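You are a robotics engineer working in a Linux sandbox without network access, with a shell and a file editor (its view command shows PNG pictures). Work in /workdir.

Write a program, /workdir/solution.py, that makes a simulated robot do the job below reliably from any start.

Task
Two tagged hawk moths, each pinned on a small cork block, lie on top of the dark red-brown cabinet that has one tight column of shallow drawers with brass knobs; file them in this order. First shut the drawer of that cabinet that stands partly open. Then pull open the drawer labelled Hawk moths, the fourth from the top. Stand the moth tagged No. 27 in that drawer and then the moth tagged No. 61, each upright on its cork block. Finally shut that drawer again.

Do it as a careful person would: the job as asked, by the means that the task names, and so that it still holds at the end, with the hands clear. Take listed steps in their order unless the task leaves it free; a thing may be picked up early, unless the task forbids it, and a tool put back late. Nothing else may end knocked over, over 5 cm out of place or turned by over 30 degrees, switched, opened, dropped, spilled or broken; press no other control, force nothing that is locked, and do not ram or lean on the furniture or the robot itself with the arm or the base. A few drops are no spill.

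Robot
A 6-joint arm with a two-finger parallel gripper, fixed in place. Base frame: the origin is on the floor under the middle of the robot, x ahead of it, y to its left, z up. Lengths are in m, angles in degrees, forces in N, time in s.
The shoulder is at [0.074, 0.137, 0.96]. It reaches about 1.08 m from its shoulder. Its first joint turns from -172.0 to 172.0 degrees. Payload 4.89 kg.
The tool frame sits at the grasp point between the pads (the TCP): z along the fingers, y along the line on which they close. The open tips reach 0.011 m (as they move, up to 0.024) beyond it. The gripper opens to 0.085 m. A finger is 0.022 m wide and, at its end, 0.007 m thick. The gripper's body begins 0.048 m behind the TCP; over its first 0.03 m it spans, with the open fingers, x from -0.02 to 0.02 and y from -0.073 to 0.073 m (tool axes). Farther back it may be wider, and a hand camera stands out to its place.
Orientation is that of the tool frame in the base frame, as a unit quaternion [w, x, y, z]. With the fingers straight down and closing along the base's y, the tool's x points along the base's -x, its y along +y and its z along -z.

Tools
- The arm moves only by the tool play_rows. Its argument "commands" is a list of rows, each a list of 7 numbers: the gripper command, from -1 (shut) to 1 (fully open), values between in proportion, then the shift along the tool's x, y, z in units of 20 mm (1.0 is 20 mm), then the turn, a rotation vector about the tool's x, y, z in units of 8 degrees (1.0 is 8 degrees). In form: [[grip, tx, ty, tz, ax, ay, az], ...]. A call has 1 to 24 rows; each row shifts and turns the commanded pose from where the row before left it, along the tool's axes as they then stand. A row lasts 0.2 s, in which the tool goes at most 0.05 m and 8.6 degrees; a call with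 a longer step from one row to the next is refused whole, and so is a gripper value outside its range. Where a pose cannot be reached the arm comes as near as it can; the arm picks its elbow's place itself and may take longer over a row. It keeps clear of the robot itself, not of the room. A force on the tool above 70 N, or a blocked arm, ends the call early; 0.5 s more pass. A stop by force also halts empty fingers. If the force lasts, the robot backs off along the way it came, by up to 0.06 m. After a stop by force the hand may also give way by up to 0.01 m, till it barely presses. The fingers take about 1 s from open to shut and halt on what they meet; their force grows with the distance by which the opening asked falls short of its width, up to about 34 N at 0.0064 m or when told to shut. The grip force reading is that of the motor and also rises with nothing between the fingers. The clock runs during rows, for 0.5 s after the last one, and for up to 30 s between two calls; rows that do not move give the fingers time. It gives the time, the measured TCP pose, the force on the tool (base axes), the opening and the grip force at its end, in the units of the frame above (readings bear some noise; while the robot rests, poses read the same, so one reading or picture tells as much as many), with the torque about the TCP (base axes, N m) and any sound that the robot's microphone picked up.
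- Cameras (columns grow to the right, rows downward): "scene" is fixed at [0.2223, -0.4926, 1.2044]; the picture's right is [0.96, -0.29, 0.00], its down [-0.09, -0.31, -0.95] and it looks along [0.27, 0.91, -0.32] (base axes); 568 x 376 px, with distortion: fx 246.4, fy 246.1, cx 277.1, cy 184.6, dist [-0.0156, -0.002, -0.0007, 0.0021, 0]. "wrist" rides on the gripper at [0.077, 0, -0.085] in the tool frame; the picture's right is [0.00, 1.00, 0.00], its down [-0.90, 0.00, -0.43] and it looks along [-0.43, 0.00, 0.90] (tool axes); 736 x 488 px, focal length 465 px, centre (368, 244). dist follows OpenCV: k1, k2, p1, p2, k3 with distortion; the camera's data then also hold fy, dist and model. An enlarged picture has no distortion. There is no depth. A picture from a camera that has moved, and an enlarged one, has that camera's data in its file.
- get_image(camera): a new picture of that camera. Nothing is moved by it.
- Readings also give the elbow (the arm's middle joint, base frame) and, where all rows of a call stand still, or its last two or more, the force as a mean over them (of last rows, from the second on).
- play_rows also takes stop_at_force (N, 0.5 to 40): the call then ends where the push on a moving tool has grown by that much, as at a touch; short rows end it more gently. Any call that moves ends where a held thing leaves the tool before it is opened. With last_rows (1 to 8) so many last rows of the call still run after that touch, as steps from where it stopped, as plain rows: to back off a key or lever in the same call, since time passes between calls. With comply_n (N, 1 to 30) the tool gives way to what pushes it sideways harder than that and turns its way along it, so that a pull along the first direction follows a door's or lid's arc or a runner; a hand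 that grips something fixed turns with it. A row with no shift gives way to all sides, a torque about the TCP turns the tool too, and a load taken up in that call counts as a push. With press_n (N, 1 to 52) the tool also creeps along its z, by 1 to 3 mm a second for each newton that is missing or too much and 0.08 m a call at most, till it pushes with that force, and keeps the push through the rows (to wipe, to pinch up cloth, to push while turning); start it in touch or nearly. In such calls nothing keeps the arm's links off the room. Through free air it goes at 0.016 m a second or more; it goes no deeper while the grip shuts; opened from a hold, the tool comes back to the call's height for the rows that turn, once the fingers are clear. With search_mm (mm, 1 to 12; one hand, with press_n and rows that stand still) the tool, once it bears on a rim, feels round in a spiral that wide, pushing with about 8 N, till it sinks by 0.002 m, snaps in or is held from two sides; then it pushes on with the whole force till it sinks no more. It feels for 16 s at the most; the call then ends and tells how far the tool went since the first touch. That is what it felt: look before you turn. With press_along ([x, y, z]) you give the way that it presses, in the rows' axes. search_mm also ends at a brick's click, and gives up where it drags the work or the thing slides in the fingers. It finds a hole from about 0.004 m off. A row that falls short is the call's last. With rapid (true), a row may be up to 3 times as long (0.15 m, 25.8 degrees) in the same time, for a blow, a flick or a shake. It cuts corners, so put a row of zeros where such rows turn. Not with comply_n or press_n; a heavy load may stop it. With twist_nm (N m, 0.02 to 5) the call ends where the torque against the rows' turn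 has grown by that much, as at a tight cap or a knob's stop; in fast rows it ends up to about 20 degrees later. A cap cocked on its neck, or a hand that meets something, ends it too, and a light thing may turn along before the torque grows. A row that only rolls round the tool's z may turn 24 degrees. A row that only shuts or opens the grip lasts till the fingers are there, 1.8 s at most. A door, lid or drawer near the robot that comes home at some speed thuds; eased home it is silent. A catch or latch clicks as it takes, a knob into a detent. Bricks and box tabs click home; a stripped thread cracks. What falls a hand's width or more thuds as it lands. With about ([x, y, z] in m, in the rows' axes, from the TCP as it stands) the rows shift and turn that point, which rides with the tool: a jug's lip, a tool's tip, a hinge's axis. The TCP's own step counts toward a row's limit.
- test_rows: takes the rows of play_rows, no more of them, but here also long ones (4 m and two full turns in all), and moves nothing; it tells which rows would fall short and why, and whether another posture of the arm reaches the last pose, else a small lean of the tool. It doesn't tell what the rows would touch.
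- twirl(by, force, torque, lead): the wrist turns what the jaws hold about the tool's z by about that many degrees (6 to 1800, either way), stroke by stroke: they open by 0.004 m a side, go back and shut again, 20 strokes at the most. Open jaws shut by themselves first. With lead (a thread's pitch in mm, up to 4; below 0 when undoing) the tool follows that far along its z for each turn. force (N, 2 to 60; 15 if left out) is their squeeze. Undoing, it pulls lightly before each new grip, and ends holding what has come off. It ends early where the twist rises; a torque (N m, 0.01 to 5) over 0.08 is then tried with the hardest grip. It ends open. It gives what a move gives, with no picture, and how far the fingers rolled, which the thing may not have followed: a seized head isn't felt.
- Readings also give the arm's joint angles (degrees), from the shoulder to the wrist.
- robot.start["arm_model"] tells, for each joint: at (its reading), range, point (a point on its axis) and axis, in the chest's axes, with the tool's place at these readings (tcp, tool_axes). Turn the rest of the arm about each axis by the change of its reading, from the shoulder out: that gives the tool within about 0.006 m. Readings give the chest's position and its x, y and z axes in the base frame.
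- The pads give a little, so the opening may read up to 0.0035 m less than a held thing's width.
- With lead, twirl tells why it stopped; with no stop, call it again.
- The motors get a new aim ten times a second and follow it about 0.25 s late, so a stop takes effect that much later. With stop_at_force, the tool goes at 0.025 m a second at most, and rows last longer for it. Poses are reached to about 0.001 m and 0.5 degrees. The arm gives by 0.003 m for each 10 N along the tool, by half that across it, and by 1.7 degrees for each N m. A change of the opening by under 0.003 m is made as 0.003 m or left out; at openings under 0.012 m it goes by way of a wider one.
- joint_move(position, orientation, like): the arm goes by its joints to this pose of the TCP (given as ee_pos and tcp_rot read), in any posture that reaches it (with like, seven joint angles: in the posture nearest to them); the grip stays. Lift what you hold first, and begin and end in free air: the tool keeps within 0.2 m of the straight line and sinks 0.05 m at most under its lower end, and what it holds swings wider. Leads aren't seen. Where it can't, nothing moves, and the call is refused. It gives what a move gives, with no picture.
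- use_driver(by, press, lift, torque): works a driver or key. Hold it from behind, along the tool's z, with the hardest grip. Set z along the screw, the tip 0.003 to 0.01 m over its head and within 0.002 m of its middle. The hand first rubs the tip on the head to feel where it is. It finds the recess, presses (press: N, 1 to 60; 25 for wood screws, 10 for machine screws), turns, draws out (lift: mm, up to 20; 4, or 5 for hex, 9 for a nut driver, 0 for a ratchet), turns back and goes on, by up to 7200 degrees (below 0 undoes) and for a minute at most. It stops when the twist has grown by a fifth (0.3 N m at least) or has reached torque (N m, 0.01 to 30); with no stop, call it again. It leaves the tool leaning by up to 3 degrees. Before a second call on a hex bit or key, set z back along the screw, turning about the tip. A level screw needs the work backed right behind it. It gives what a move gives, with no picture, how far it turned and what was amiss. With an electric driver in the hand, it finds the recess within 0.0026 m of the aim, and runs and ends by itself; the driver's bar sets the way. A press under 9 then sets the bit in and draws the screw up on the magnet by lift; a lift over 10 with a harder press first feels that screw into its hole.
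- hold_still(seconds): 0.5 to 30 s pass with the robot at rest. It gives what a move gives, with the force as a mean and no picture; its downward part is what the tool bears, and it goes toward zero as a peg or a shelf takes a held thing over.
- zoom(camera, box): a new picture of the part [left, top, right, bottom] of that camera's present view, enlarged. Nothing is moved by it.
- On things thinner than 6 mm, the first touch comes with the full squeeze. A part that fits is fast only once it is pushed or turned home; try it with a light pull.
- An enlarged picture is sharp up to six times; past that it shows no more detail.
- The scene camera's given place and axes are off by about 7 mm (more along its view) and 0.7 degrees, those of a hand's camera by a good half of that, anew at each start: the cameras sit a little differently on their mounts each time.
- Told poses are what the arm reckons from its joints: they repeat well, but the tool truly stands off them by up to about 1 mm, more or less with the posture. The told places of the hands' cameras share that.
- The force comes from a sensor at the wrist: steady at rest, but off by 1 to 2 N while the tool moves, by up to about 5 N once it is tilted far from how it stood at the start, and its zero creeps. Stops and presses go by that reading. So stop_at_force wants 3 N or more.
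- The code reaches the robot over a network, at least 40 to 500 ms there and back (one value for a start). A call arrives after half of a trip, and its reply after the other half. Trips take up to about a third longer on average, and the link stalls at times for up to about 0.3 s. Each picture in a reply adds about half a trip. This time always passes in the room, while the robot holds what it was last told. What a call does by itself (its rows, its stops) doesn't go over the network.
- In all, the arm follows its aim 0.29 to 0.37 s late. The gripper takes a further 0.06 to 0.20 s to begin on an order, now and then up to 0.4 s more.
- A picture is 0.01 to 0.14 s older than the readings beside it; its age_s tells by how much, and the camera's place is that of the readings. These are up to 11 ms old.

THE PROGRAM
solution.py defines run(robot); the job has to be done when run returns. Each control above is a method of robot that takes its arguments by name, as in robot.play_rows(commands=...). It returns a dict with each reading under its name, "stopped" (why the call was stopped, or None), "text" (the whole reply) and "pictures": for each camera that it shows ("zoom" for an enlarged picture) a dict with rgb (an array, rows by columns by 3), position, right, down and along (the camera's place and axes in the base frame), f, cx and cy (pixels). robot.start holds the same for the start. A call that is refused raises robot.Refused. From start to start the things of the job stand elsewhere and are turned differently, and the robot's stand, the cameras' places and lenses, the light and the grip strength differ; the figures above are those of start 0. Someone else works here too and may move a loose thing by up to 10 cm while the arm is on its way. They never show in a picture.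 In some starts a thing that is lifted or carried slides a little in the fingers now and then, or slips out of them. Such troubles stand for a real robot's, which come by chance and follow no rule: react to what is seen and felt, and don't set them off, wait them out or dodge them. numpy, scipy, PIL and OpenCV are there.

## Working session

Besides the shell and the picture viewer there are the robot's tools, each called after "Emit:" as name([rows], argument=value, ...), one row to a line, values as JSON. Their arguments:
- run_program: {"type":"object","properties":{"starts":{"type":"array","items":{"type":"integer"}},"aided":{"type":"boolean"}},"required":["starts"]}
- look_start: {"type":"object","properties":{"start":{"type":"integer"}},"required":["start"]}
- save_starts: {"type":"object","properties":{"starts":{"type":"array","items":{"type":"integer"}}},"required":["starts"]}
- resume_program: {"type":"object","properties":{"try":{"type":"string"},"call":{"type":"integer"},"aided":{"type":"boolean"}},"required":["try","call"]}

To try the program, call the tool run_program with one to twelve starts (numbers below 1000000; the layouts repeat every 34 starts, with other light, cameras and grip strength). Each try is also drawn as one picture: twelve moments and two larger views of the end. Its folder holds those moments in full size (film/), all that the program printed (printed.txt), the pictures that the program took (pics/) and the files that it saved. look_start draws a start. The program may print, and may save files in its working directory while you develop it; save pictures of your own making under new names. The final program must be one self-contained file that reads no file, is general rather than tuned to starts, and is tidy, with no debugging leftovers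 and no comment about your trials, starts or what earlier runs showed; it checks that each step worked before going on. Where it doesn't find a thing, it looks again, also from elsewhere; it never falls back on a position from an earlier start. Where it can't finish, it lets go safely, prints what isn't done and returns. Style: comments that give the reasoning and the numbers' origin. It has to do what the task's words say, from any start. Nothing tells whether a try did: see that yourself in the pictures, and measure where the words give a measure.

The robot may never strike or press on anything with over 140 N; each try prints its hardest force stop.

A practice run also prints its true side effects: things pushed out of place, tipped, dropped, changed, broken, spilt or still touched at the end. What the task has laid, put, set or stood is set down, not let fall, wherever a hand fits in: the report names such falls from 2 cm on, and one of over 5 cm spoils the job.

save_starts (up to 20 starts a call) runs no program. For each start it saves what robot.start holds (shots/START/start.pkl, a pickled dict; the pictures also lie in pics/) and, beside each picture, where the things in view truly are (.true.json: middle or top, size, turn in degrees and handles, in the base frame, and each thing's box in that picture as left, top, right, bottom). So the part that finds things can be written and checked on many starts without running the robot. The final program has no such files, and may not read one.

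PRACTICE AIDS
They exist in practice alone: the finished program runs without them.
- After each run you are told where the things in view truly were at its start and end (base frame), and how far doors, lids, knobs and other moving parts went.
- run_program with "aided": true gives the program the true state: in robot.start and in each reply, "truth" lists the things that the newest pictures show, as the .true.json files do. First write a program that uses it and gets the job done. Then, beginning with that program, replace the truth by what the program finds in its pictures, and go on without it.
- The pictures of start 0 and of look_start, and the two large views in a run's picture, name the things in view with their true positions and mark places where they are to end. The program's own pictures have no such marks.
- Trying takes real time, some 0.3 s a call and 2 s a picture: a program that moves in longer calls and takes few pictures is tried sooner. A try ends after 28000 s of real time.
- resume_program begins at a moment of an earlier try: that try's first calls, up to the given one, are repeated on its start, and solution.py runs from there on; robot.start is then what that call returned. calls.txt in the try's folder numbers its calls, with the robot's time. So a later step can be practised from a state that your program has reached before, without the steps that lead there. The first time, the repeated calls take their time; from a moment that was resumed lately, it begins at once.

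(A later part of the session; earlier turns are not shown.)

```bash
cd /workdir; ls; ls dev dev/src; wc -l dev/src/*.py; cat dev/n.sh; ls runs 2>/dev/null | tail -20
```

```text
dev
pics
runs
shots
solution.py
start0
dev:
all.py
base.py
build.sh
cal.pkl
collect1.py
data.py
devhooks.py
e1.py
e2.py
ed.py
m_scene_0.png
m_scene_1.png
m_scene_2.png
m_wrist_0.png
m_wrist_1.png
m_wrist_2.png
m_wrist_3.png
mont.py
n.sh
o1.txt
o2.txt
offline.py
sheet.py
sim.py
src
src_v1
summ.py
t.png
t1.py
t10.py
t11.py
t12.py
t13.py
t14.py
t15.py
t16.py
t17.py
t18.py
t2.png
t2.py
t20.py
t21.py
t22.py
t23.py
t24.py
t25.py
t26.py
t27.py
t3.py
t4.py
t5.py
t6.py
t7.py
t8.py
t9.py
tags.pkl
util.py

dev/src:
a_head.py
b_model.py
c_arm.py
d_plan.py
e_view.py
f_see.py
g_job.py
   91 dev/src/a_head.py
  208 dev/src/b_model.py
  148 dev/src/c_arm.py
  265 dev/src/d_plan.py
   45 dev/src/e_view.py
  277 dev/src/f_see.py
  419 dev/src/g_job.py
 1453 total
#!/bin/sh
# n.sh rundir... : compact notes
for d in "$@"; do echo "== $d"; grep -v -e '^  view' -e '^drawer' -e '^frame' -e '^openings' -e '^pull' -e '^pushed' /workdir/runs/$d/notes.txt | cut -c1-${W:-150} | tr '\n' '|' | sed 's/|plan/\nplan/g'; echo; done
008_start8
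009_start4
010_start22
010_start24
010_start27
010_start30
010_start31
010_start4
010_start6
010_start9
011_start31
011_start44
011_start45
011_start49
011_start50
011_start51
011_start52
011_start53
011_start57
011_start97
```

```bash
cd /workdir; cat dev/src/a_head.py dev/src/b_model.py dev/src/c_arm.py
```

```text
"""File two pinned hawk moths in the fourth drawer of the insect cabinet.

The hand camera finds the cabinet by its column of labels.  From then on all
places are in the cabinet's frame: the origin is on the floor under the shut
knobs, x runs along the front toward the labels, y points out of the front and
z up.  Lengths are in m, forces in N and angles in degrees unless marked.
"""
import itertools
from collections import namedtuple
from functools import partial

import cv2
import numpy as np
from scipy.optimize import least_squares
from scipy.spatial.transform import Rotation

ALONG, OUT, UP = np.eye(3)

# The cabinet, measured in rectified pictures of its front and top.
TOP_Z = 0.888
HALF_WIDTH = 0.28
FRONT_Y, BACK_Y = -0.019, -0.465
DRAWER_Z = 0.839 - 0.066 * np.arange(12)    # middle of each front, from the top
TRAVEL = 0.346                              # how far a drawer can come out
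LABEL_AT = np.array([0.157, -0.0184, 0.0033])   # a label's middle, from its drawer's knob
LABEL_SIZE = (0.077, 0.024)
KNOB_RADIUS = 0.011                         # its head is centred on y = 0
INSIDE_X, INSIDE_Y = 0.256, -0.034          # inner side walls, inner front wall
FLOOR_DROP, RIM_RISE = 0.027, 0.032         # a drawer's floor and rim from DRAWER_Z

# A specimen, measured in enlarged pictures.  Its own x runs from wing tip to wing
# tip, its y toward the head; the tag is on the block's face under the tail.
BLOCK = np.array([0.056, 0.048, 0.012])
WING_Z, PIN_Z = 0.023, 0.034                # above the block's foot

# The job.
HAWK_MOTHS = 3                              # the fourth drawer from the top
TAG_ORDER = ("27", "61")

# The hand camera's place and its right, down and view axes in the tool frame.
CAMERA_AT = np.array([0.077, 0.0, -0.085])
CAMERA_AXES = np.array([[0.0, -0.9025, -0.4308], [1.0, 0.0, 0.0], [0.0, -0.4308, 0.9025]])
FULL_GAP = 0.085


class Trouble(Exception):
    """A step did not work out."""


# ---------------------------------------------------------------- geometry

def unit(v):
    v = np.asarray(v, float)
    return v / np.linalg.norm(v, axis=-1, keepdims=True)


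def dot(a, b):
    return np.sum(a * b, axis=-1)


def wrap(angle):
    return (angle + 180.0) % 360.0 - 180.0


def turn_about(axis, angle):
    """Rotation matrices for one angle or for a list of them."""
    return Rotation.from_rotvec(np.radians(angle)[..., None] * axis).as_matrix()


def angle_between(rot_a, rot_b):
    return np.degrees(Rotation.from_matrix(np.swapaxes(rot_a, -1, -2) @ rot_b).magnitude())


def tool_axes(fingers, closing):
    """Tool orientations from the fingers' direction and the line they close on."""
    return np.stack([np.cross(closing, fingers), closing, fingers], axis=-1)


def combinations(*choices):
    """All combinations of the choices, as one array for each kind of choice."""
    return [a.ravel() for a in np.meshgrid(*choices, indexing="ij")]


def straight(pos_a, rot_a, pos_b, rot_b, step=0.01, turn=3.0):
    """Poses along a straight line, both ends included."""
    spin = Rotation.from_matrix(rot_a.T @ rot_b).as_rotvec()
    count = max(np.linalg.norm(pos_b - pos_a) / step, np.degrees(np.linalg.norm(spin)) / turn, 1)
    share = np.linspace(0, 1, int(np.ceil(count)) + 1)[:, None]
    return pos_a + share * (pos_b - pos_a), rot_a @ Rotation.from_rotvec(share * spin).as_matrix()


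# ---------------------------------------------------------------- the robot's body

def tip_reach(gap):
    """How far the finger tips reach past the TCP: 0.011 open and 0.024 shut.

    In between they swing on the gripper's 0.057 m links."""
    return 0.011 + 0.92 * (np.sqrt(0.0571 ** 2 - (gap / 2 - 0.005) ** 2) - 0.043)


def hand_balls(gap):
    """Balls (x, y, z, radius) in the tool frame that cover the fingers, and the rest."""
    half, tip, share = gap / 2, tip_reach(gap), gap / FULL_GAP
    fingers, body = [], []
    for side in (-1, 1):
        fingers += [(x, side * (half + 0.004), tip - 0.004, 0.0045) for x in (-0.007, 0, 0.007)]
        fingers += [(x, side * (half + 0.007), tip - back, 0.0075)
                    for x in (-0.005, 0.005) for back in (0.013, 0.023, 0.033)]
        knuckle = np.array([0, side * (half + 0.020), tip - 0.048, 0.013])
        crank = np.array([0, side * (0.052 + 0.004 * share), -0.060 - 0.026 * share, 0.013])
        body += list(np.linspace(knuckle, crank, 4))
        body += [(x, side * (0.5 * half + 0.012), -0.056, 0.015) for x in (-0.007, 0.007)]
        body.append((0, side * 0.018, -0.077, 0.027))
    body += [(0, 0, z, 0.040) for z in (-0.112, -0.13, -0.148, -0.166)]
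    # The camera, its strut, and the connector box opposite.
    body += [(0.079, 0, -0.096, 0.022), (0.052, 0, -0.112, 0.011), (-0.042, 0, -0.10, 0.024)]
    return np.array(fingers), np.array(body)


def box(x0, x1, y0, y1, z0, z1):
    """An obstacle as middle, half sizes and turn about the vertical."""
    return np.array([x0 + x1, y0 + y1, z0 + z1, x1 - x0, y1 - y0, z1 - z0, 0]) / 2


def box_distances(points, boxes):
    """Distance from each point to each box, below zero inside; boxes are the last axis."""
    boxes = np.asarray(boxes, np.float32)
    dx, dy, dz = (points[..., i, None].astype(np.float32) - boxes[:, i] for i in range(3))
    cos, sin = np.cos(np.radians(boxes[:, 6])), np.sin(np.radians(boxes[:, 6]))
    a = np.abs(cos * dx + sin * dy) - boxes[:, 3]
    b = np.abs(cos * dy - sin * dx) - boxes[:, 4]
    c = np.abs(dz) - boxes[:, 5]
    outside = np.sqrt(np.maximum(a, 0) ** 2 + np.maximum(b, 0) ** 2 + np.maximum(c, 0) ** 2)
    return outside + np.minimum(np.maximum(np.maximum(a, b), c), 0)


class Body:
    """The arm's kinematics and its distance from things.

    Joints are base, shoulder, elbow and the three of the wrist.  The arm stays in
    the posture it starts in (elbow up, wrist not flipped), where each tool pose has
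    one solution.  Poses are in the work frame, given by origin and axes."""

    # In the base frame, from the scene camera's pictures: plate, column, foot, and
    # the camera mast in three pieces.
    STAND = np.array([box(-0.14, 0.175, -0.14, 0.135, 0.74, 0.80), box(-0.08, 0.08, -0.08, 0.08, 0, 0.74),
                      box(-0.01, 0.13, -0.07, 0.07, 0.80, 1.03)])
    MAST = np.array([box(-0.115, -0.06, -0.18, -0.10, 0.8, 1.1), box(-0.115, -0.065, -0.205, -0.13, 1.1, 1.58),
                     box(-0.09, 0.0, -0.21, -0.15, 1.49, 1.58)])

    def __init__(self, start):
        model = start["arm_model"]
        real = [i for i, axis in enumerate(model["axis"]) if any(axis)]
        point = np.array(model["point"])[real] + start["chest position"]
        axis = np.array(model["axis"])[real]
        self.pivot = np.array([*point[0, :2], point[1, 2]])
        self.shoulder_side, self.elbow_side, self.wrist_side = (point[[1, 2, 4]] - self.pivot) @ axis[1]
        self.upper, self.fore = np.linalg.norm(np.cross(point[2:4] - point[1:3], axis[1]), axis=1)
        self.wrist = abs((point[5] - point[4]) @ axis[4])
        self.hand = (np.add(model["tcp"], start["chest position"]) - point[4]) @ axis[5]
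        # Stay some degrees inside the joints' ranges, and away from the stretched
        # elbow and the straight wrist, where small moves need fast joints.
        self.low, self.high = (np.array(model["range"])[real] + [7, -7]).T
        self.low[4], self.high[4] = 20, 160
        self.origin, self.axes = np.zeros(3), np.eye(3)

    def _links(self, joints):
        """Shoulder, elbow, both wrist joints, wrist centre, TCP and tool axes (base frame)."""
        base, shoulder, elbow, bend, swing, roll = np.radians(joints).T[..., None]
        ahead, side = np.cos(base) * ALONG + np.sin(base) * OUT, np.cos(base) * OUT - np.sin(base) * ALONG
        top = self.pivot + self.upper * (np.sin(shoulder) * ahead + np.cos(shoulder) * UP)
        end = top + self.fore * (np.sin(shoulder + elbow) * ahead + np.cos(shoulder + elbow) * UP)
        pitch = shoulder + elbow - bend
        link = np.cos(pitch) * ahead - np.sin(pitch) * UP
        fingers = np.cos(swing) * side + np.sin(swing) * np.cross(side, link)
        x_axis = -np.cos(roll) * link - np.sin(roll) * np.cross(fingers, link)
        centre = end + self.wrist_side * side + self.wrist * link
        points = (self.pivot + self.shoulder_side * side, top + self.shoulder_side * side,
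                  top + self.elbow_side * side, end + self.elbow_side * side,
                  end + self.wrist_side * side, centre, centre + self.hand * fingers)
        return points, tool_axes(fingers, np.cross(fingers, x_axis))

    def pose(self, joints):
        points, rot = self._links(joints)
        return (points[-1] - self.origin) @ self.axes, self.axes.T @ rot

    def joints(self, pos, rot):
        """Joint angles for tool poses; NaN where the arm is too short."""
        pos, rot = pos @ self.axes.T + self.origin, self.axes @ rot
        fingers = rot[..., 2]
        centre = pos - self.hand * fingers - self.pivot
        with np.errstate(invalid="ignore"):
            base = (np.arctan2(centre[..., 1], centre[..., 0])
                    - np.arcsin(self.wrist_side / np.hypot(centre[..., 0], centre[..., 1])))
            ahead = np.stack([np.cos(base), np.sin(base), 0 * base], axis=-1)
            side = np.cross(UP, ahead)
            link = unit(np.cross(fingers, side))
            end = centre - self.wrist * link
            far, high = dot(end, ahead), end[..., 2]
            elbow = np.arccos((far ** 2 + high ** 2 - self.upper ** 2 - self.fore ** 2)
                              / (2 * self.upper * self.fore))
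            shoulder = np.arctan2(far, high) - np.arctan2(self.fore * np.sin(elbow),
                                                          self.upper + self.fore * np.cos(elbow))
            bend = shoulder + elbow - np.arctan2(-link[..., 2], dot(link, ahead))
            swing = np.arccos(np.clip(dot(fingers, side), -1, 1))
            roll = np.arctan2(dot(link, rot[..., 1]), -dot(link, rot[..., 0]))
        bend = (bend + np.pi / 2) % (2 * np.pi) - np.pi / 2
        return np.degrees(np.stack([base, shoulder, elbow, bend, swing, roll], axis=-1))

    def slack(self, joints):
        """Degrees left to the nearest limit of any joint; below zero if out of reach."""
        return np.nan_to_num(np.minimum(joints - self.low, self.high - joints).min(axis=-1), nan=-99.0)

    def clearance(self, joints, gap, obstacles, touching=(), load=None):
        """Least distance of arm and hand from the obstacles and the robot, per posture.

        The fingers and the load (balls in the tool frame) may come up to the
        obstacles named in touching.  A posture out of reach gets -1."""
        joints = np.atleast_2d(joints)
        fingers, body = hand_balls(gap)
        if load is not None:
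            fingers = np.vstack([fingers, load])
        result = np.full(len(joints), -1.0)
        valid = np.flatnonzero(self.slack(joints) >= 0)
        for chunk in np.array_split(valid, len(valid) // 200 + 1):
            if len(chunk):
                result[chunk] = self._clearance(joints[chunk], fingers, body, obstacles, touching)
        return result

    def _clearance(self, joints, fingers, body, obstacles, touching):
        (shoulder, top, elbow, end, wrist, centre, tcp), rot = self._links(joints)
        # Each link as a row of balls: ends, count, radius, overhang at both ends.
        rows = ((shoulder, top, 8, 0.066, 0), (elbow, elbow + 0.2 * (end - elbow), 2, 0.062, 0),
                (elbow, end, 11, 0.045, 0), (end, wrist, 5, 0.044, 0.15), (wrist, centre, 4, 0.044, 0.15),
                (centre, centre + 0.15 * (tcp - centre), 3, 0.042, 0.5))
        balls = np.concatenate([a[:, None] + np.linspace(-over, 1 + over, count)[:, None] * (b - a)[:, None]
                                for a, b, count, _, over in rows]
                               + [tcp[:, None] + np.vstack([body, fingers])[:, :3] @ np.swapaxes(rot, 1, 2)], axis=1)
        radii = np.concatenate([np.full(row[2], row[3]) for row in rows] + [body[:, 3], fingers[:, 3]])
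        arm = sum(row[2] for row in rows[:3])
        hand = sum(row[2] for row in rows)
        bulk = slice(hand, hand + len(body))
        apart = np.linalg.norm(balls[:, :arm, None] - balls[:, None, bulk], axis=-1)
        # The arm itself stops about 0.015 m short of its own parts.
        gaps = [apart - radii[:arm, None] - radii[bulk] - 0.015,
                box_distances(balls[:, arm:], self.STAND) - radii[arm:, None] - 0.015,
                box_distances(balls, self.MAST) - radii[:, None] - 0.01]
        if obstacles:
            room = box_distances((balls - self.origin) @ self.axes, list(obstacles.values())) - radii[:, None]
            room[:, :hand] -= 0.004     # the links' shapes are known less well than the hand's
            room[:, -len(fingers):, [name in touching for name in obstacles]] = 1
            gaps.append(room)
        return np.min([g.min(axis=(1, 2)) for g in gaps], axis=0)


# ---------------------------------------------------------------- the room

# What stands on and around the cabinet, in its frame, from triangulated pictures.
FURNITURE = {
    "cabinet": box(-HALF_WIDTH, HALF_WIDTH, BACK_Y, FRONT_Y, 0, TOP_Z),
    "chamber": box(-0.131, 0.171, -0.33, -0.116, TOP_Z, 1.069),
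    "chamber door": box(-0.055, 0.171, -0.12, -0.110, TOP_Z, 1.069),
    "chamber handle": box(-0.050, -0.036, -0.12, -0.076, 0.931, 1.034),
    "chamber switch": box(-0.098, -0.082, -0.12, -0.086, 0.932, 0.962),
    "oak cabinet": box(-1.2, -0.295, -0.46, -0.045, 0, 0.876),
    "oak knobs": box(-1.2, -0.36, -0.05, -0.015, 0, 0.81),
    "microscope foot": box(-0.595, -0.405, -0.335, -0.125, 0.876, 0.915),
    "microscope head": box(-0.56, -0.465, -0.335, -0.165, 0.876, 1.11),
    "microscope screen": box(-0.59, -0.41, -0.335, -0.275, 1.11, 1.24),
    "bell jar": box(-1.2, -0.80, -0.46, -0.15, 0.876, 1.2),
    "back wall": box(-2, 1, -1, -0.47, 0, 2.5),
    "back shelves": box(-1.2, 0.4, -0.5, -0.28, 1.34, 2.5),
    "shelf bracket": box(0.15, 0.22, -0.5, -0.32, 1.2, 1.36),
    "side wall": box(0.32, 1, -1, 2, 0, 2.5),
    "wall case": box(0.25, 0.4, 0.11, 0.61, 1.22, 1.8),
    "side shelves": box(0.12, 0.4, 0.72, 2, 1.22, 2.5),
    "bench": box(-0.58, 0.4, 0.76, 2, 0, 0.83),
    "things on the bench": box(-0.26, 0.4, 0.76, 2, 0.83, 1.11),
    "stool": box(-0.10, 0.30, 0.34, 0.72, 0, 0.48),
    # Someone may move the moths, so the arm keeps off all the places they could be in.
    "loose things": box(-0.30, 0.30, BACK_Y, FRONT_Y + 0.02, TOP_Z, TOP_Z + PIN_Z),
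}


def cabinet_obstacles(openings):
    """The furniture with the knobs and with the drawers as far out as given."""
    things = dict(FURNITURE)
    for index, (z, out) in enumerate(zip(DRAWER_Z, openings)):
        things["knob", index] = box(-KNOB_RADIUS, KNOB_RADIUS, FRONT_Y + out, out + 0.006,
                                    z - KNOB_RADIUS, z + KNOB_RADIUS)
        if out > 0.005:
            low, floor, rim, side = z - RIM_RISE, z - FLOOR_DROP, z + RIM_RISE, INSIDE_X + 0.011
            things["front", index] = box(-side, side, INSIDE_Y + out, FRONT_Y + out, low, rim)
            things["floor", index] = box(-side, side, FRONT_Y, FRONT_Y + out, low, floor)
            things["left", index] = box(INSIDE_X, side, FRONT_Y, FRONT_Y + out, low, rim)
            things["right", index] = box(-side, -INSIDE_X, FRONT_Y, FRONT_Y + out, low, rim)
    return things


# ---------------------------------------------------------------- moving

class Arm:
    """Moves the tool by rows and knows where it is, in the work frame."""

    def __init__(self, robot):
        self.robot, self.body = robot, Body(robot.start)
        self.reading = robot.start
        self.grip = 1.0
        self.aim = self._told_pose()        # the commanded pose, which rows go on from
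        self.random = np.random.default_rng(0)

    def _told_pose(self):
        w, x, y, z = self.reading["tcp_rot"]
        return np.array(self.reading["ee_pos"]), Rotation.from_quat([x, y, z, w]).as_matrix()

    def _to_work(self, pos, rot):
        return (pos - self.body.origin) @ self.body.axes, self.body.axes.T @ rot

    def pose(self):
        return self._to_work(*self._told_pose())

    def aimed_pose(self):
        return self._to_work(*self.aim)

    def joints(self):
        return np.delete(self.reading["joint angles"], 2)       # the third is no joint

    def force(self):
        return np.array(self.reading["ft_force"]) @ self.body.axes

    def gap(self):
        return self.reading["finger_gap"]

    def set_gap(self, gap):
        self.grip = float(np.clip(2 * gap / FULL_GAP - 1, -1, 1))
        self.reading = self.robot.play_rows(commands=[[self.grip, 0, 0, 0, 0, 0, 0]])

    def rest(self, seconds=0.5):
        self.reading = self.robot.hold_still(seconds=seconds)

    def _rows(self, positions, rots):
        """Rows from the commanded pose through poses, and these poses in the base frame."""
        pos = np.vstack([self.aim[0], positions @ self.body.axes.T + self.body.origin])
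        rot = np.concatenate([self.aim[1][None], self.body.axes @ rots])
        shifts = np.einsum("nij,ni->nj", rot[:-1], np.diff(pos, axis=0)) / 0.02
        turns = Rotation.from_matrix(np.swapaxes(rot[:-1], 1, 2) @ rot[1:]).as_rotvec(degrees=True) / 8
        return np.column_stack([np.full(len(shifts), self.grip), shifts, turns]).tolist(), pos, rot

    def follow(self, positions, rots, **options):
        """Go through poses, one a row.  Gives the reason if the move ended early."""
        for first in range(0, len(positions), 24):
            rows, pos, rot = self._rows(positions[first:first + 24], rots[first:first + 24])
            try:
                self.reading = self.robot.play_rows(commands=rows, **options)
            except self.robot.Refused as refusal:
                return str(refusal)
            if self.reading["stopped"] or "out of reach" in self.reading["text"]:
                self.aim = self._told_pose()
                return self.reading["stopped"] or "a row fell short"
            self.aim = pos[-1], rot[-1]
        return None

    def line(self, pos, rot=None, speed=0.12, **options):
        """Go straight, at a speed in m/s.  Gives the reason if the move ended early."""
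        start, start_rot = self.aimed_pose()
        positions, rots = straight(start, start_rot, pos, start_rot if rot is None else rot, 0.2 * speed, 6.0)
        return self.follow(positions[1:], rots[1:], **options)

    def shift(self, by, speed=0.12, **options):
        return self.line(self.aimed_pose()[0] + by, speed=speed, **options)

    def settle(self, pos, rot):
        """In free air, take out what is left of the error, down to the arm's own 1 mm."""
        for _ in range(2):
            now, now_rot = self.pose()
            if np.linalg.norm(now - pos) < 0.001 and angle_between(now_rot, rot) < 0.5:
                return
            self.aim = self._told_pose()
            self.line(pos, rot)

    def go(self, goal, obstacles):
        """Go to a posture by a way that is clear of the obstacles."""
        for _ in range(3):
            way = self._route(goal, obstacles)
            stopped = None
            for start, end in zip(way, way[1:]):
                # A row may go 0.05 m and 8.6 degrees; stay a quarter below that.
                pos, rot = self.body.pose(np.linspace(start, end, 21))
                count = 20 * max(np.linalg.norm(np.diff(pos, axis=0), axis=1).max() / 0.036,
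                                 angle_between(rot[:-1], rot[1:]).max() / 6.5, np.abs(end - start).max() / 140)
                stopped = stopped or self.follow(*self.body.pose(np.linspace(start, end, int(count) + 2)[1:]))
            if not stopped and np.abs(self.joints() - goal).max() < 10:
                return
            DEV.note("EARLY", stopped, self.joints(), goal.round(0))
            self.aim = self._told_pose()
        raise Trouble("the arm does not get through")

    def _route(self, goal, obstacles):
        """Postures from here to the goal with free straight lines between them.

        Two random trees grow toward each other; then corners are cut."""
        body, gap = self.body, self.gap()
        start = np.clip(self.joints(), body.low, body.high)
        ends = np.array([start, goal])
        at_ends = body.clearance(ends, gap, obstacles) - 0.002

        def free(a, b):
            # Keep 0.02 m for the corners that the lagging arm cuts; less near a tight end.
            joints = np.linspace(a, b, int(np.abs(b - a).max() / 1.5) + 2)
            away = np.abs(joints[:, None] - ends).max(axis=2)
            need = np.minimum(0.02, (at_ends + 0.0006 * away).min(axis=1))
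            return bool(np.all(body.clearance(joints, gap, obstacles) >= need))

        if free(start, goal):
            return [start, goal]
        trees = [[start]], [[goal]]         # each node is kept as the whole way to it
        for tree, end in zip(trees, ends):
            # Chance seldom finds the way out of a nook; mostly it is up, out or back.
            pos, rot = body.pose(end)
            for way_out in (UP, OUT, unit(UP + OUT), -rot[:, 2]):
                branch = [end]
                for node in body.joints(pos + np.outer([0.04, 0.09, 0.16], way_out), np.array(3 * [rot])):
                    if body.slack(node) < 1 or not free(branch[-1], node):
                        break
                    branch = branch + [node]
                    tree.append(branch)
        for attempt in range(2500):
            grown, other = trees[attempt % 2], trees[1 - attempt % 2]
            spread = 15 + attempt % 500 / 10
            target = start + self.random.random() * (goal - start) + self.random.normal(0, spread, 6)
            branch = min(grown, key=lambda nodes: np.linalg.norm(nodes[-1] - target))
            step = np.clip(target, body.low + 1, body.high - 1) - branch[-1]
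            node = branch[-1] + step * min(1, self.random.uniform(8, 40) / np.abs(step).max())
            if free(branch[-1], node):
                grown.append(branch + [node])
                facing = min(other, key=lambda nodes: np.linalg.norm(nodes[-1] - node))
                if free(node, facing[-1]):
                    way = (grown[-1] + facing[::-1])[::-1 if attempt % 2 else 1]
                    break
        else:
            raise Trouble("there is no clear way for the arm")
        short = [0]
        while short[-1] < len(way) - 1:
            short.append(next((i for i in range(len(way) - 1, short[-1] + 1, -1)
                               if free(way[short[-1]], way[i])), short[-1] + 1))
        return [way[i] for i in short]
```

```bash
cd /workdir; cat dev/src/d_plan.py dev/src/e_view.py
```

```text
# ---------------------------------------------------------------- choosing poses

Block = namedtuple("Block", "foot yaw")             # middle of its underside; its turn
Stroke = namedtuple("Stroke", "pos rot")            # TCP pose with the drawer shut
# The block's width, and that plus what a skew adds; the fingers' opening; the TCP's pose.
Grasp = namedtuple("Grasp", "width widest skew gap pos rot")
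# The way's poses end over the spot; from there the TCP comes down to the end by feel.
Transfer = namedtuple("Transfer", "grasp positions rots end spot")


def block_axes(block):
    return turn_about(UP, block.yaw)


def among(block, others, within=0.03):
    """Whether one of the others is at the same place; two blocks are never as near as 0.03 m."""
    return any(np.linalg.norm(block.foot - other.foot) < within for other in others)


def block_obstacle(block):
    return np.array([*(block.foot + UP * PIN_Z / 2), *BLOCK[:2] / 2, PIN_Z / 2, block.yaw])


def block_balls():
    """Balls (x, y, z, radius) in a specimen's own frame that cover it."""
    xs, ys = combinations([-0.022, 0, 0.022], [-0.018, 0, 0.018])
    return np.array([(x, y, 0.006, 0.0085) for x, y in zip(xs, ys)] + [(0, 0, WING_Z, PIN_Z - WING_Z)])


def back_off(rot):
    """The way from a block: between up and back along the fingers, till these are over the pin."""
    return 0.07 * unit(UP - rot[..., 2])


def strain(body, joints, clearance):
    """Cost of postures for coming near things or near the joints' limits."""
    return 60 * np.maximum(0.025 - clearance, 0) + 0.04 * np.maximum(15 - body.slack(joints), 0)


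def in_line_of_sight(eyes, points, obstacles):
    """For each eye: whether nothing stands between it and the points."""
    share = np.linspace(0.03, 0.95, 40)[:, None, None, None]
    rays = points + share * (eyes[:, None] - points)
    return box_distances(rays, list(obstacles.values())).min(axis=(0, 2, 3)) > 0


def plan_view(arm, obstacles, points, eyes, costs, roll=None):
    """The best posture for seeing the points from one of the eyes, or None.

    The points must lie in the picture and beside or above the open fingers.  A roll,
    if given, is the wanted turn of the picture; 0 has it upside down."""
    eye, rolls, tip, pan = combinations(np.arange(len(eyes)), np.arange(-180, 180, 20.0), [-14, 0, 14], [-20, 0, 20])
    ahead = unit(points.mean(axis=0) - eyes)[eye]
    right = unit(np.cross(UP - 0.01 * OUT, ahead))
    camera = np.stack([right, np.cross(ahead, right), ahead], axis=-1)
    camera = camera @ turn_about(UP, rolls) @ turn_about(ALONG, tip) @ turn_about(OUT, pan)
    seen = (points - eyes[eye, None]) @ camera
    across, down = np.abs(seen[..., 0]) / seen[..., 2], seen[..., 1] / seen[..., 2]
    framed = ((across < 0.72) & (np.abs(down) < 0.46) & ((down < 0.12) | (across < 0.27))).all(axis=1)
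    rot = camera @ CAMERA_AXES.T
    joints = arm.body.joints(eyes[eye] - rot @ CAMERA_AT, rot)
    cost = costs[eye] + 0.003 * np.abs(joints - arm.joints()).max(axis=1) + 0.004 * np.hypot(tip, pan)
    if roll is not None:
        cost += 0.015 * np.abs(wrap(rolls - roll))
    usable = np.flatnonzero(framed & (arm.body.slack(joints) > 1))
    for batch in np.array_split(usable[np.argsort(cost[usable])], len(usable) // 400 + 1):
        clearance = arm.body.clearance(joints[batch], FULL_GAP, obstacles)
        total = np.where(clearance > 0.012, cost[batch] + strain(arm.body, joints[batch], clearance), np.inf)
        if np.isfinite(total).any():
            return joints[batch[np.argmin(total)]]
    return None


def eyes_around(middle, distances, bearings, heights):
    """Places around a point: bearing 0 is along x, height is the angle over the level."""
    distance, bearing, height = combinations(distances, np.radians(bearings), np.radians(heights))
    way = np.stack([np.cos(height) * np.cos(bearing), np.cos(height) * np.sin(bearing), np.sin(height)], axis=-1)
    return middle + distance[:, None] * way


def best_stroke(arm, index, openings, span, pos, rot, gap, cost):
    """Of TCP poses for a shut drawer, the best that can ride with it over the span."""
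    alive, worst = np.arange(len(pos)), np.zeros(len(pos))
    touching = ("cabinet", ("front", index), ("knob", index))
    states = [(span[0], -0.05 * rot[:, :, 2]), (span[1], -0.05 * rot[:, :, 2])]
    states += [(out, 0) for out in np.linspace(*span, 7)]
    for out, backed_off in states:
        state = np.array(openings, float)
        state[index] = out
        joints = arm.body.joints((pos + out * OUT + backed_off)[alive], rot[alive])
        clearance = arm.body.clearance(joints, gap, cabinet_obstacles(state), touching)
        worst[alive] = np.maximum(worst[alive], strain(arm.body, joints, clearance))
        alive = alive[(clearance > 0.006) & (arm.body.slack(joints) > 1)]
    for i in alive[np.argsort((cost + worst)[alive])]:
        joints = arm.body.joints(pos[i] + np.linspace(*span, 20)[:, None] * OUT, rot[i])
        if np.abs(np.diff(joints, axis=0)).max() < 15:
            return Stroke(pos[i], rot[i])
    return None


def plan_push(arm, index, openings, span):
    """Shut finger tips on the drawer's front, beside the knob."""
    x, yaw, pitch, roll = combinations([-0.05, 0.05], np.arange(-45, 46, 15.0), np.arange(0, 61, 10.0),
                                       np.arange(0, 360, 30.0))
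    rot = turn_about(UP, yaw) @ turn_about(ALONG, 90 + pitch) @ turn_about(UP, roll)
    tip = tip_reach(0)
    pos = x[:, None] * ALONG + DRAWER_Z[index] * UP - tip * rot[:, :, 2]
    # The two tips together are 0.022 by 0.015 m; their foremost corner meets the front.
    pos[:, 1] = FRONT_Y + np.abs(rot[:, 1]) @ [0.011, 0.0075, tip]
    slant = np.degrees(np.arccos(np.minimum(-rot[:, 1, 2], 1)))
    travel = np.abs(arm.body.joints(pos + span[0] * OUT, rot) - arm.joints()).max(axis=1)
    cost = (slant / 50) ** 2 + 0.004 * travel
    keep = slant < 63
    return best_stroke(arm, index, openings, span, pos[keep], rot[keep], 0.0, cost[keep])


def plan_pull(arm, index, openings, span, gap):
    """Pads on the rim of the knob's head: they close at a right angle to its stem."""
    roll, slant = combinations(np.arange(0, 360, 10.0), np.arange(-60, 61, 5.0))
    rot = turn_about(OUT, roll) @ turn_about(ALONG, 90.0) @ turn_about(OUT, slant)
    # As deep as leaves 0.004 m between the tips' corner and the drawer's front.
    depth = (-FRONT_Y - 0.004 - 0.011 * np.abs(rot[:, 1, 0])) / -rot[:, 1, 2]
    pos = DRAWER_Z[index] * UP + (depth - tip_reach(2 * KNOB_RADIUS))[:, None] * rot[:, :, 2]
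    travel = np.abs(arm.body.joints(pos + span[0] * OUT, rot) - arm.joints()).max(axis=1)
    return best_stroke(arm, index, openings, span, pos, rot, gap, (slant / 50) ** 2 + 0.004 * travel)


def grasps(body, block, obstacles, support, vary):
    """Ways to take a block by two opposite sides, the best first; vary() alters their costs.

    The fingers close level, and lean about that line where reach or room asks for it."""
    side, skew, lean, slide, spare = combinations([0, 90, 180, 270], np.arange(-35, 36, 7.0), np.arange(-70, 71, 5.0),
                                                  np.arange(-2, 3) * 0.008, [0.009, 0.020])
    width = np.where(side % 180 == 0, BLOCK[1], BLOCK[0])
    # Fingers (0.022 m wide) that come askew need more room and hold by their edges only.
    askew = np.radians(np.abs(skew))
    widest = width / np.cos(askew) + 0.022 * np.tan(askew)
    gap = np.minimum(np.round((widest + spare) / 0.003) * 0.003, FULL_GAP)
    level = turn_about(UP, block.yaw + side + skew)
    rot = level @ turn_about(OUT, 180 + lean)
    # The tips' lowest corner ends 0.002 m over the support; the part of the pads
    # that is beside the block is centred on it.
    x, back = combinations(np.linspace(-0.011, 0.011, 9), np.linspace(0, 0.02, 11))
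    pad = x[:, None] * rot[:, None, :, 0] + (tip_reach(width)[:, None] - back)[..., None] * rot[:, None, :, 2]
    height = 0.002 - pad[..., 2].min(axis=1)
    beside = (pad[..., 2] + height[:, None] < BLOCK[2])[..., None]
    pos = block.foot + slide[:, None] * level[:, :, 0] - (pad * beside).sum(axis=1) / beside.sum(axis=1)
    pos[:, 2] = block.foot[2] + height
    cost = vary((lean / 45) ** 2 + 0.7 * (skew != 0) + np.abs(skew) / 14 + (slide / 0.012) ** 2
                + 40 * (0.02 - spare) + 0.15 * (side % 180 > 0))
    cost[gap < widest + 0.005] = np.inf
    for opening in np.unique(gap):
        mine = np.flatnonzero((gap == opening) & (cost < np.inf))
        worst = np.zeros(len(mine))
        for share in (0, 0.3, 0.65, 1):
            joints = body.joints(pos[mine] + share * back_off(rot[mine]), rot[mine])
            clearance = body.clearance(joints, opening, obstacles, (support,))
            fits = (clearance > 0.003) & (body.slack(joints) > 1)
            mine, worst = mine[fits], np.maximum(worst, strain(body, joints, clearance))[fits]
        failed = np.setdiff1d(np.flatnonzero(gap == opening), mine)
        cost[mine] += worst
        cost[failed] = np.inf
    return [Grasp(width[i], widest[i], skew[i], gap[i], pos[i], rot[i]) for i in np.argsort(cost) if cost[i] < np.inf]


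class Carry:
    """Level ways for a block in one grasp.  A corner is x, y, z of its foot and its turn."""

    def __init__(self, body, block, grasp, obstacles):
        self.body, self.block, self.grasp, self.obstacles = body, block, grasp, obstacles
        # Skewed fingers may or may not turn the block square to them; leave room for both.
        balls = block_balls()
        middles = [block.foot + balls[:, :3] @ turn_about(UP, block.yaw + turn).T for turn in {0, grasp.skew}]
        self.load = np.vstack([np.column_stack([(points - grasp.pos) @ grasp.rot, balls[:, 3]]) for points in middles])

    def poses(self, corners):
        spin = turn_about(UP, corners[:, 3] - self.block.yaw)
        return corners[:, :3] + spin @ (self.grasp.pos - self.block.foot), spin @ self.grasp.rot

    @staticmethod
    def steps(corners):
        """0.018 m and 5 degrees a row: slow enough for the arm to keep to the corners."""
        corners = np.array(corners)
        legs = np.diff(corners, axis=0)
        counts = np.maximum(np.linalg.norm(legs[:, :3], axis=1) / 0.018, np.abs(legs[:, 3]) / 5).astype(int) + 2
        return np.vstack([corners[:1]] + [np.linspace(a, b, n)[1:] for a, b, n in zip(corners, corners[1:], counts)])

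    def clear(self, corners, end, support):
        """Whether the way is free; the margin grows with the distance from its tight end."""
        way = self.steps(corners)
        joints = self.body.joints(*self.poses(way))
        if self.body.slack(joints).min() < 1 or np.abs(np.diff(joints, axis=0)).max(initial=0) > 14:
            return False
        away = np.linalg.norm(way[:, :3] - end, axis=1)
        need = np.minimum(0.003 + 0.12 * np.maximum(away - 0.04, 0), 0.012)
        return bool(np.all(self.body.clearance(joints, self.grasp.widest, self.obstacles, support, self.load) >= need))

    def exits(self, support):
        """Ways from the block's place to free air over the open drawer, low ones first.

        Where something hangs over it, the block is first drawn out just off its support."""
        x, y, z = self.block.foot
        rim = 0 if support == "cabinet" else FLOOR_DROP + RIM_RISE
        draws = ((0, 0), (0, 0.04), (-0.035, 0.02), (0.035, 0.02), (-0.05, 0))
        for high, (aside, forth) in itertools.product((0.02, PIN_Z + 0.02, 0.21), draws):
            way = [(x, y, z + 0.006), (x + aside, y + forth, z + 0.008)] if aside or forth else []
            way = [(*point, self.block.yaw) for point in [*way, (x + aside, y + forth, z + rim + high)]]
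            if self.clear(way, self.block.foot, (support,)):
                # Leave the top well inside the drawer's width, so that nothing can fall past it.
                for end_x, end_y in ((np.clip(x + aside, -0.19, 0.19), 0.05), (-0.22, 0.07), (x + aside, 0.14)):
                    end = (end_x, max(end_y, y + forth), *way[-1][2:])
                    if self.clear([way[-1], end], self.block.foot, (support,)):
                        yield [*way, end]

    def entry(self, start, spot, support):
        """Corners from a place in free air to over the spot, or None."""
        x, y, z = spot.foot
        over = z + (PIN_Z + 0.02 if support == "cabinet" else FLOOR_DROP + RIM_RISE + 0.02)
        turn = wrap(spot.yaw - start[3])
        for yaw in (start[3] + turn, start[3] + turn - np.copysign(360, turn)):
            for way in ([], [(*start[:3], yaw)], [(x, max(y, start[1]) + 0.05, over + 0.05, yaw)],
                        [(x, max(y, start[1]) + 0.05, over + 0.05, start[3])]):
                corners = [*way, (x, y, over, yaw)]
                if abs(yaw - start[3]) < 270 and self.clear([start, *corners, (x, y, z + 0.012, yaw)], spot.foot, ()):
                    return corners
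        return None


def plan_transfer(body, block, support, spots, spot_support, obstacles, vary):
    """A grasp, a way and a spot that suit each other, or None.

    Spots are rows of x, y, z, turn and cost; obstacles do not include the block."""
    for grasp in grasps(body, block, obstacles, support, vary)[:150]:
        carry = Carry(body, block, grasp, obstacles)
        exits = list(itertools.islice(carry.exits(support), 3))
        if not exits:
            continue
        ends, end_rots = carry.poses(spots)
        alive, cost = np.arange(len(spots)), vary(spots[:, 4] + 0.001 * np.abs(wrap(spots[:, 3] - block.yaw)))
        for share in (0, 0.5, 1):
            joints = body.joints((ends + share * back_off(end_rots))[alive], end_rots[alive])
            clearance = body.clearance(joints, grasp.gap, obstacles, (spot_support,))
            cost[alive] += strain(body, joints, clearance) / 2
            alive = alive[(clearance > 0.006) & (body.slack(joints) > 1)]
        for i, leave in itertools.product(alive[np.argsort(cost[alive])][:30:5], exits):
            spot = Block(spots[i, :3], spots[i, 3])
            arrive = carry.entry(leave[-1], spot, spot_support)
            if arrive is not None:
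                way = carry.steps([(*block.foot, block.yaw), *leave, *arrive])[1:]
                return Transfer(grasp, *carry.poses(way), ends[i], spot)
    return None


def free_spots(xs, ys, z, yaws, yaw_costs, obstacles, support):
    """Places for a block as rows of x, y, z, turn and cost; roomy ones cost least."""
    x, y, turn = combinations(xs, ys, np.arange(len(yaws)))
    feet = np.column_stack([x, y, np.full(len(x), z)])
    balls = block_balls()
    outline = feet[:, None] + balls[:, :3] @ np.swapaxes(turn_about(UP, yaws[turn]), 1, 2)
    others = [thing for name, thing in obstacles.items() if name != support]
    room = (box_distances(outline, others) - balls[:, 3:]).min(axis=(1, 2))
    cost = yaw_costs[turn] + 110 * np.maximum(0.028 - room, 0)
    return np.column_stack([feet, yaws[turn], cost])[room > 0.006]




# ---------------------------------------------------------------- pictures

class View:
    """A picture of the hand camera.  place() puts it in a frame."""

    def __init__(self, picture, tool_rot):
        self.rgb = np.asarray(picture["rgb"], np.float32)
        self.focal = picture["f"]
        self.centre = np.array([picture["cx"], picture["cy"]]) - 0.5      # pixels' middles are whole numbers
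        self.tool_rot = tool_rot
        self.told_eye = np.array(picture["position"])
        self.told_axes = np.column_stack([picture[name] for name in ("right", "down", "along")])
        self.place(np.zeros(3), np.eye(3), np.zeros(6))

    def place(self, origin, axes, mount):
        """The mount is how the camera sits off its told place: shift and turn in tool axes."""
        turn = Rotation.from_rotvec(self.tool_rot @ mount[3:], degrees=True).as_matrix()
        self.eye = (self.told_eye + self.tool_rot @ mount[:3] - origin) @ axes
        self.axes = axes.T @ turn @ self.told_axes
        return self

    def project(self, points):
        seen = (points - self.eye) @ self.axes
        return self.centre + self.focal * seen[..., :2] / np.maximum(seen[..., 2:], 1e-6)

    def rays(self, pixels):
        flat = (pixels - self.centre) / self.focal
        return np.concatenate([flat, np.ones_like(flat[..., :1])], axis=-1) @ self.axes.T

    def at_height(self, pixels, z):
        rays = self.rays(pixels)
        return self.eye + rays * ((z - self.eye[2]) / rays[..., 2])[..., None]

    def colours(self, points):
        """The picture's colours at a two-dimensional array of points; black outside it."""
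        pixels = np.clip(self.project(points), -9, 9999).astype(np.float32)
        return cv2.remap(self.rgb, pixels[..., 0], pixels[..., 1], cv2.INTER_LINEAR)


def sheet(middle, right, down, size, step):
    """Points of a flat patch, laid out like a picture."""
    a, b = (step * (np.arange(n) - (n - 1) / 2) for n in np.round(np.divide(size, step)).astype(int))
    return middle + a[None, :, None] * right + b[:, None, None] * down
```

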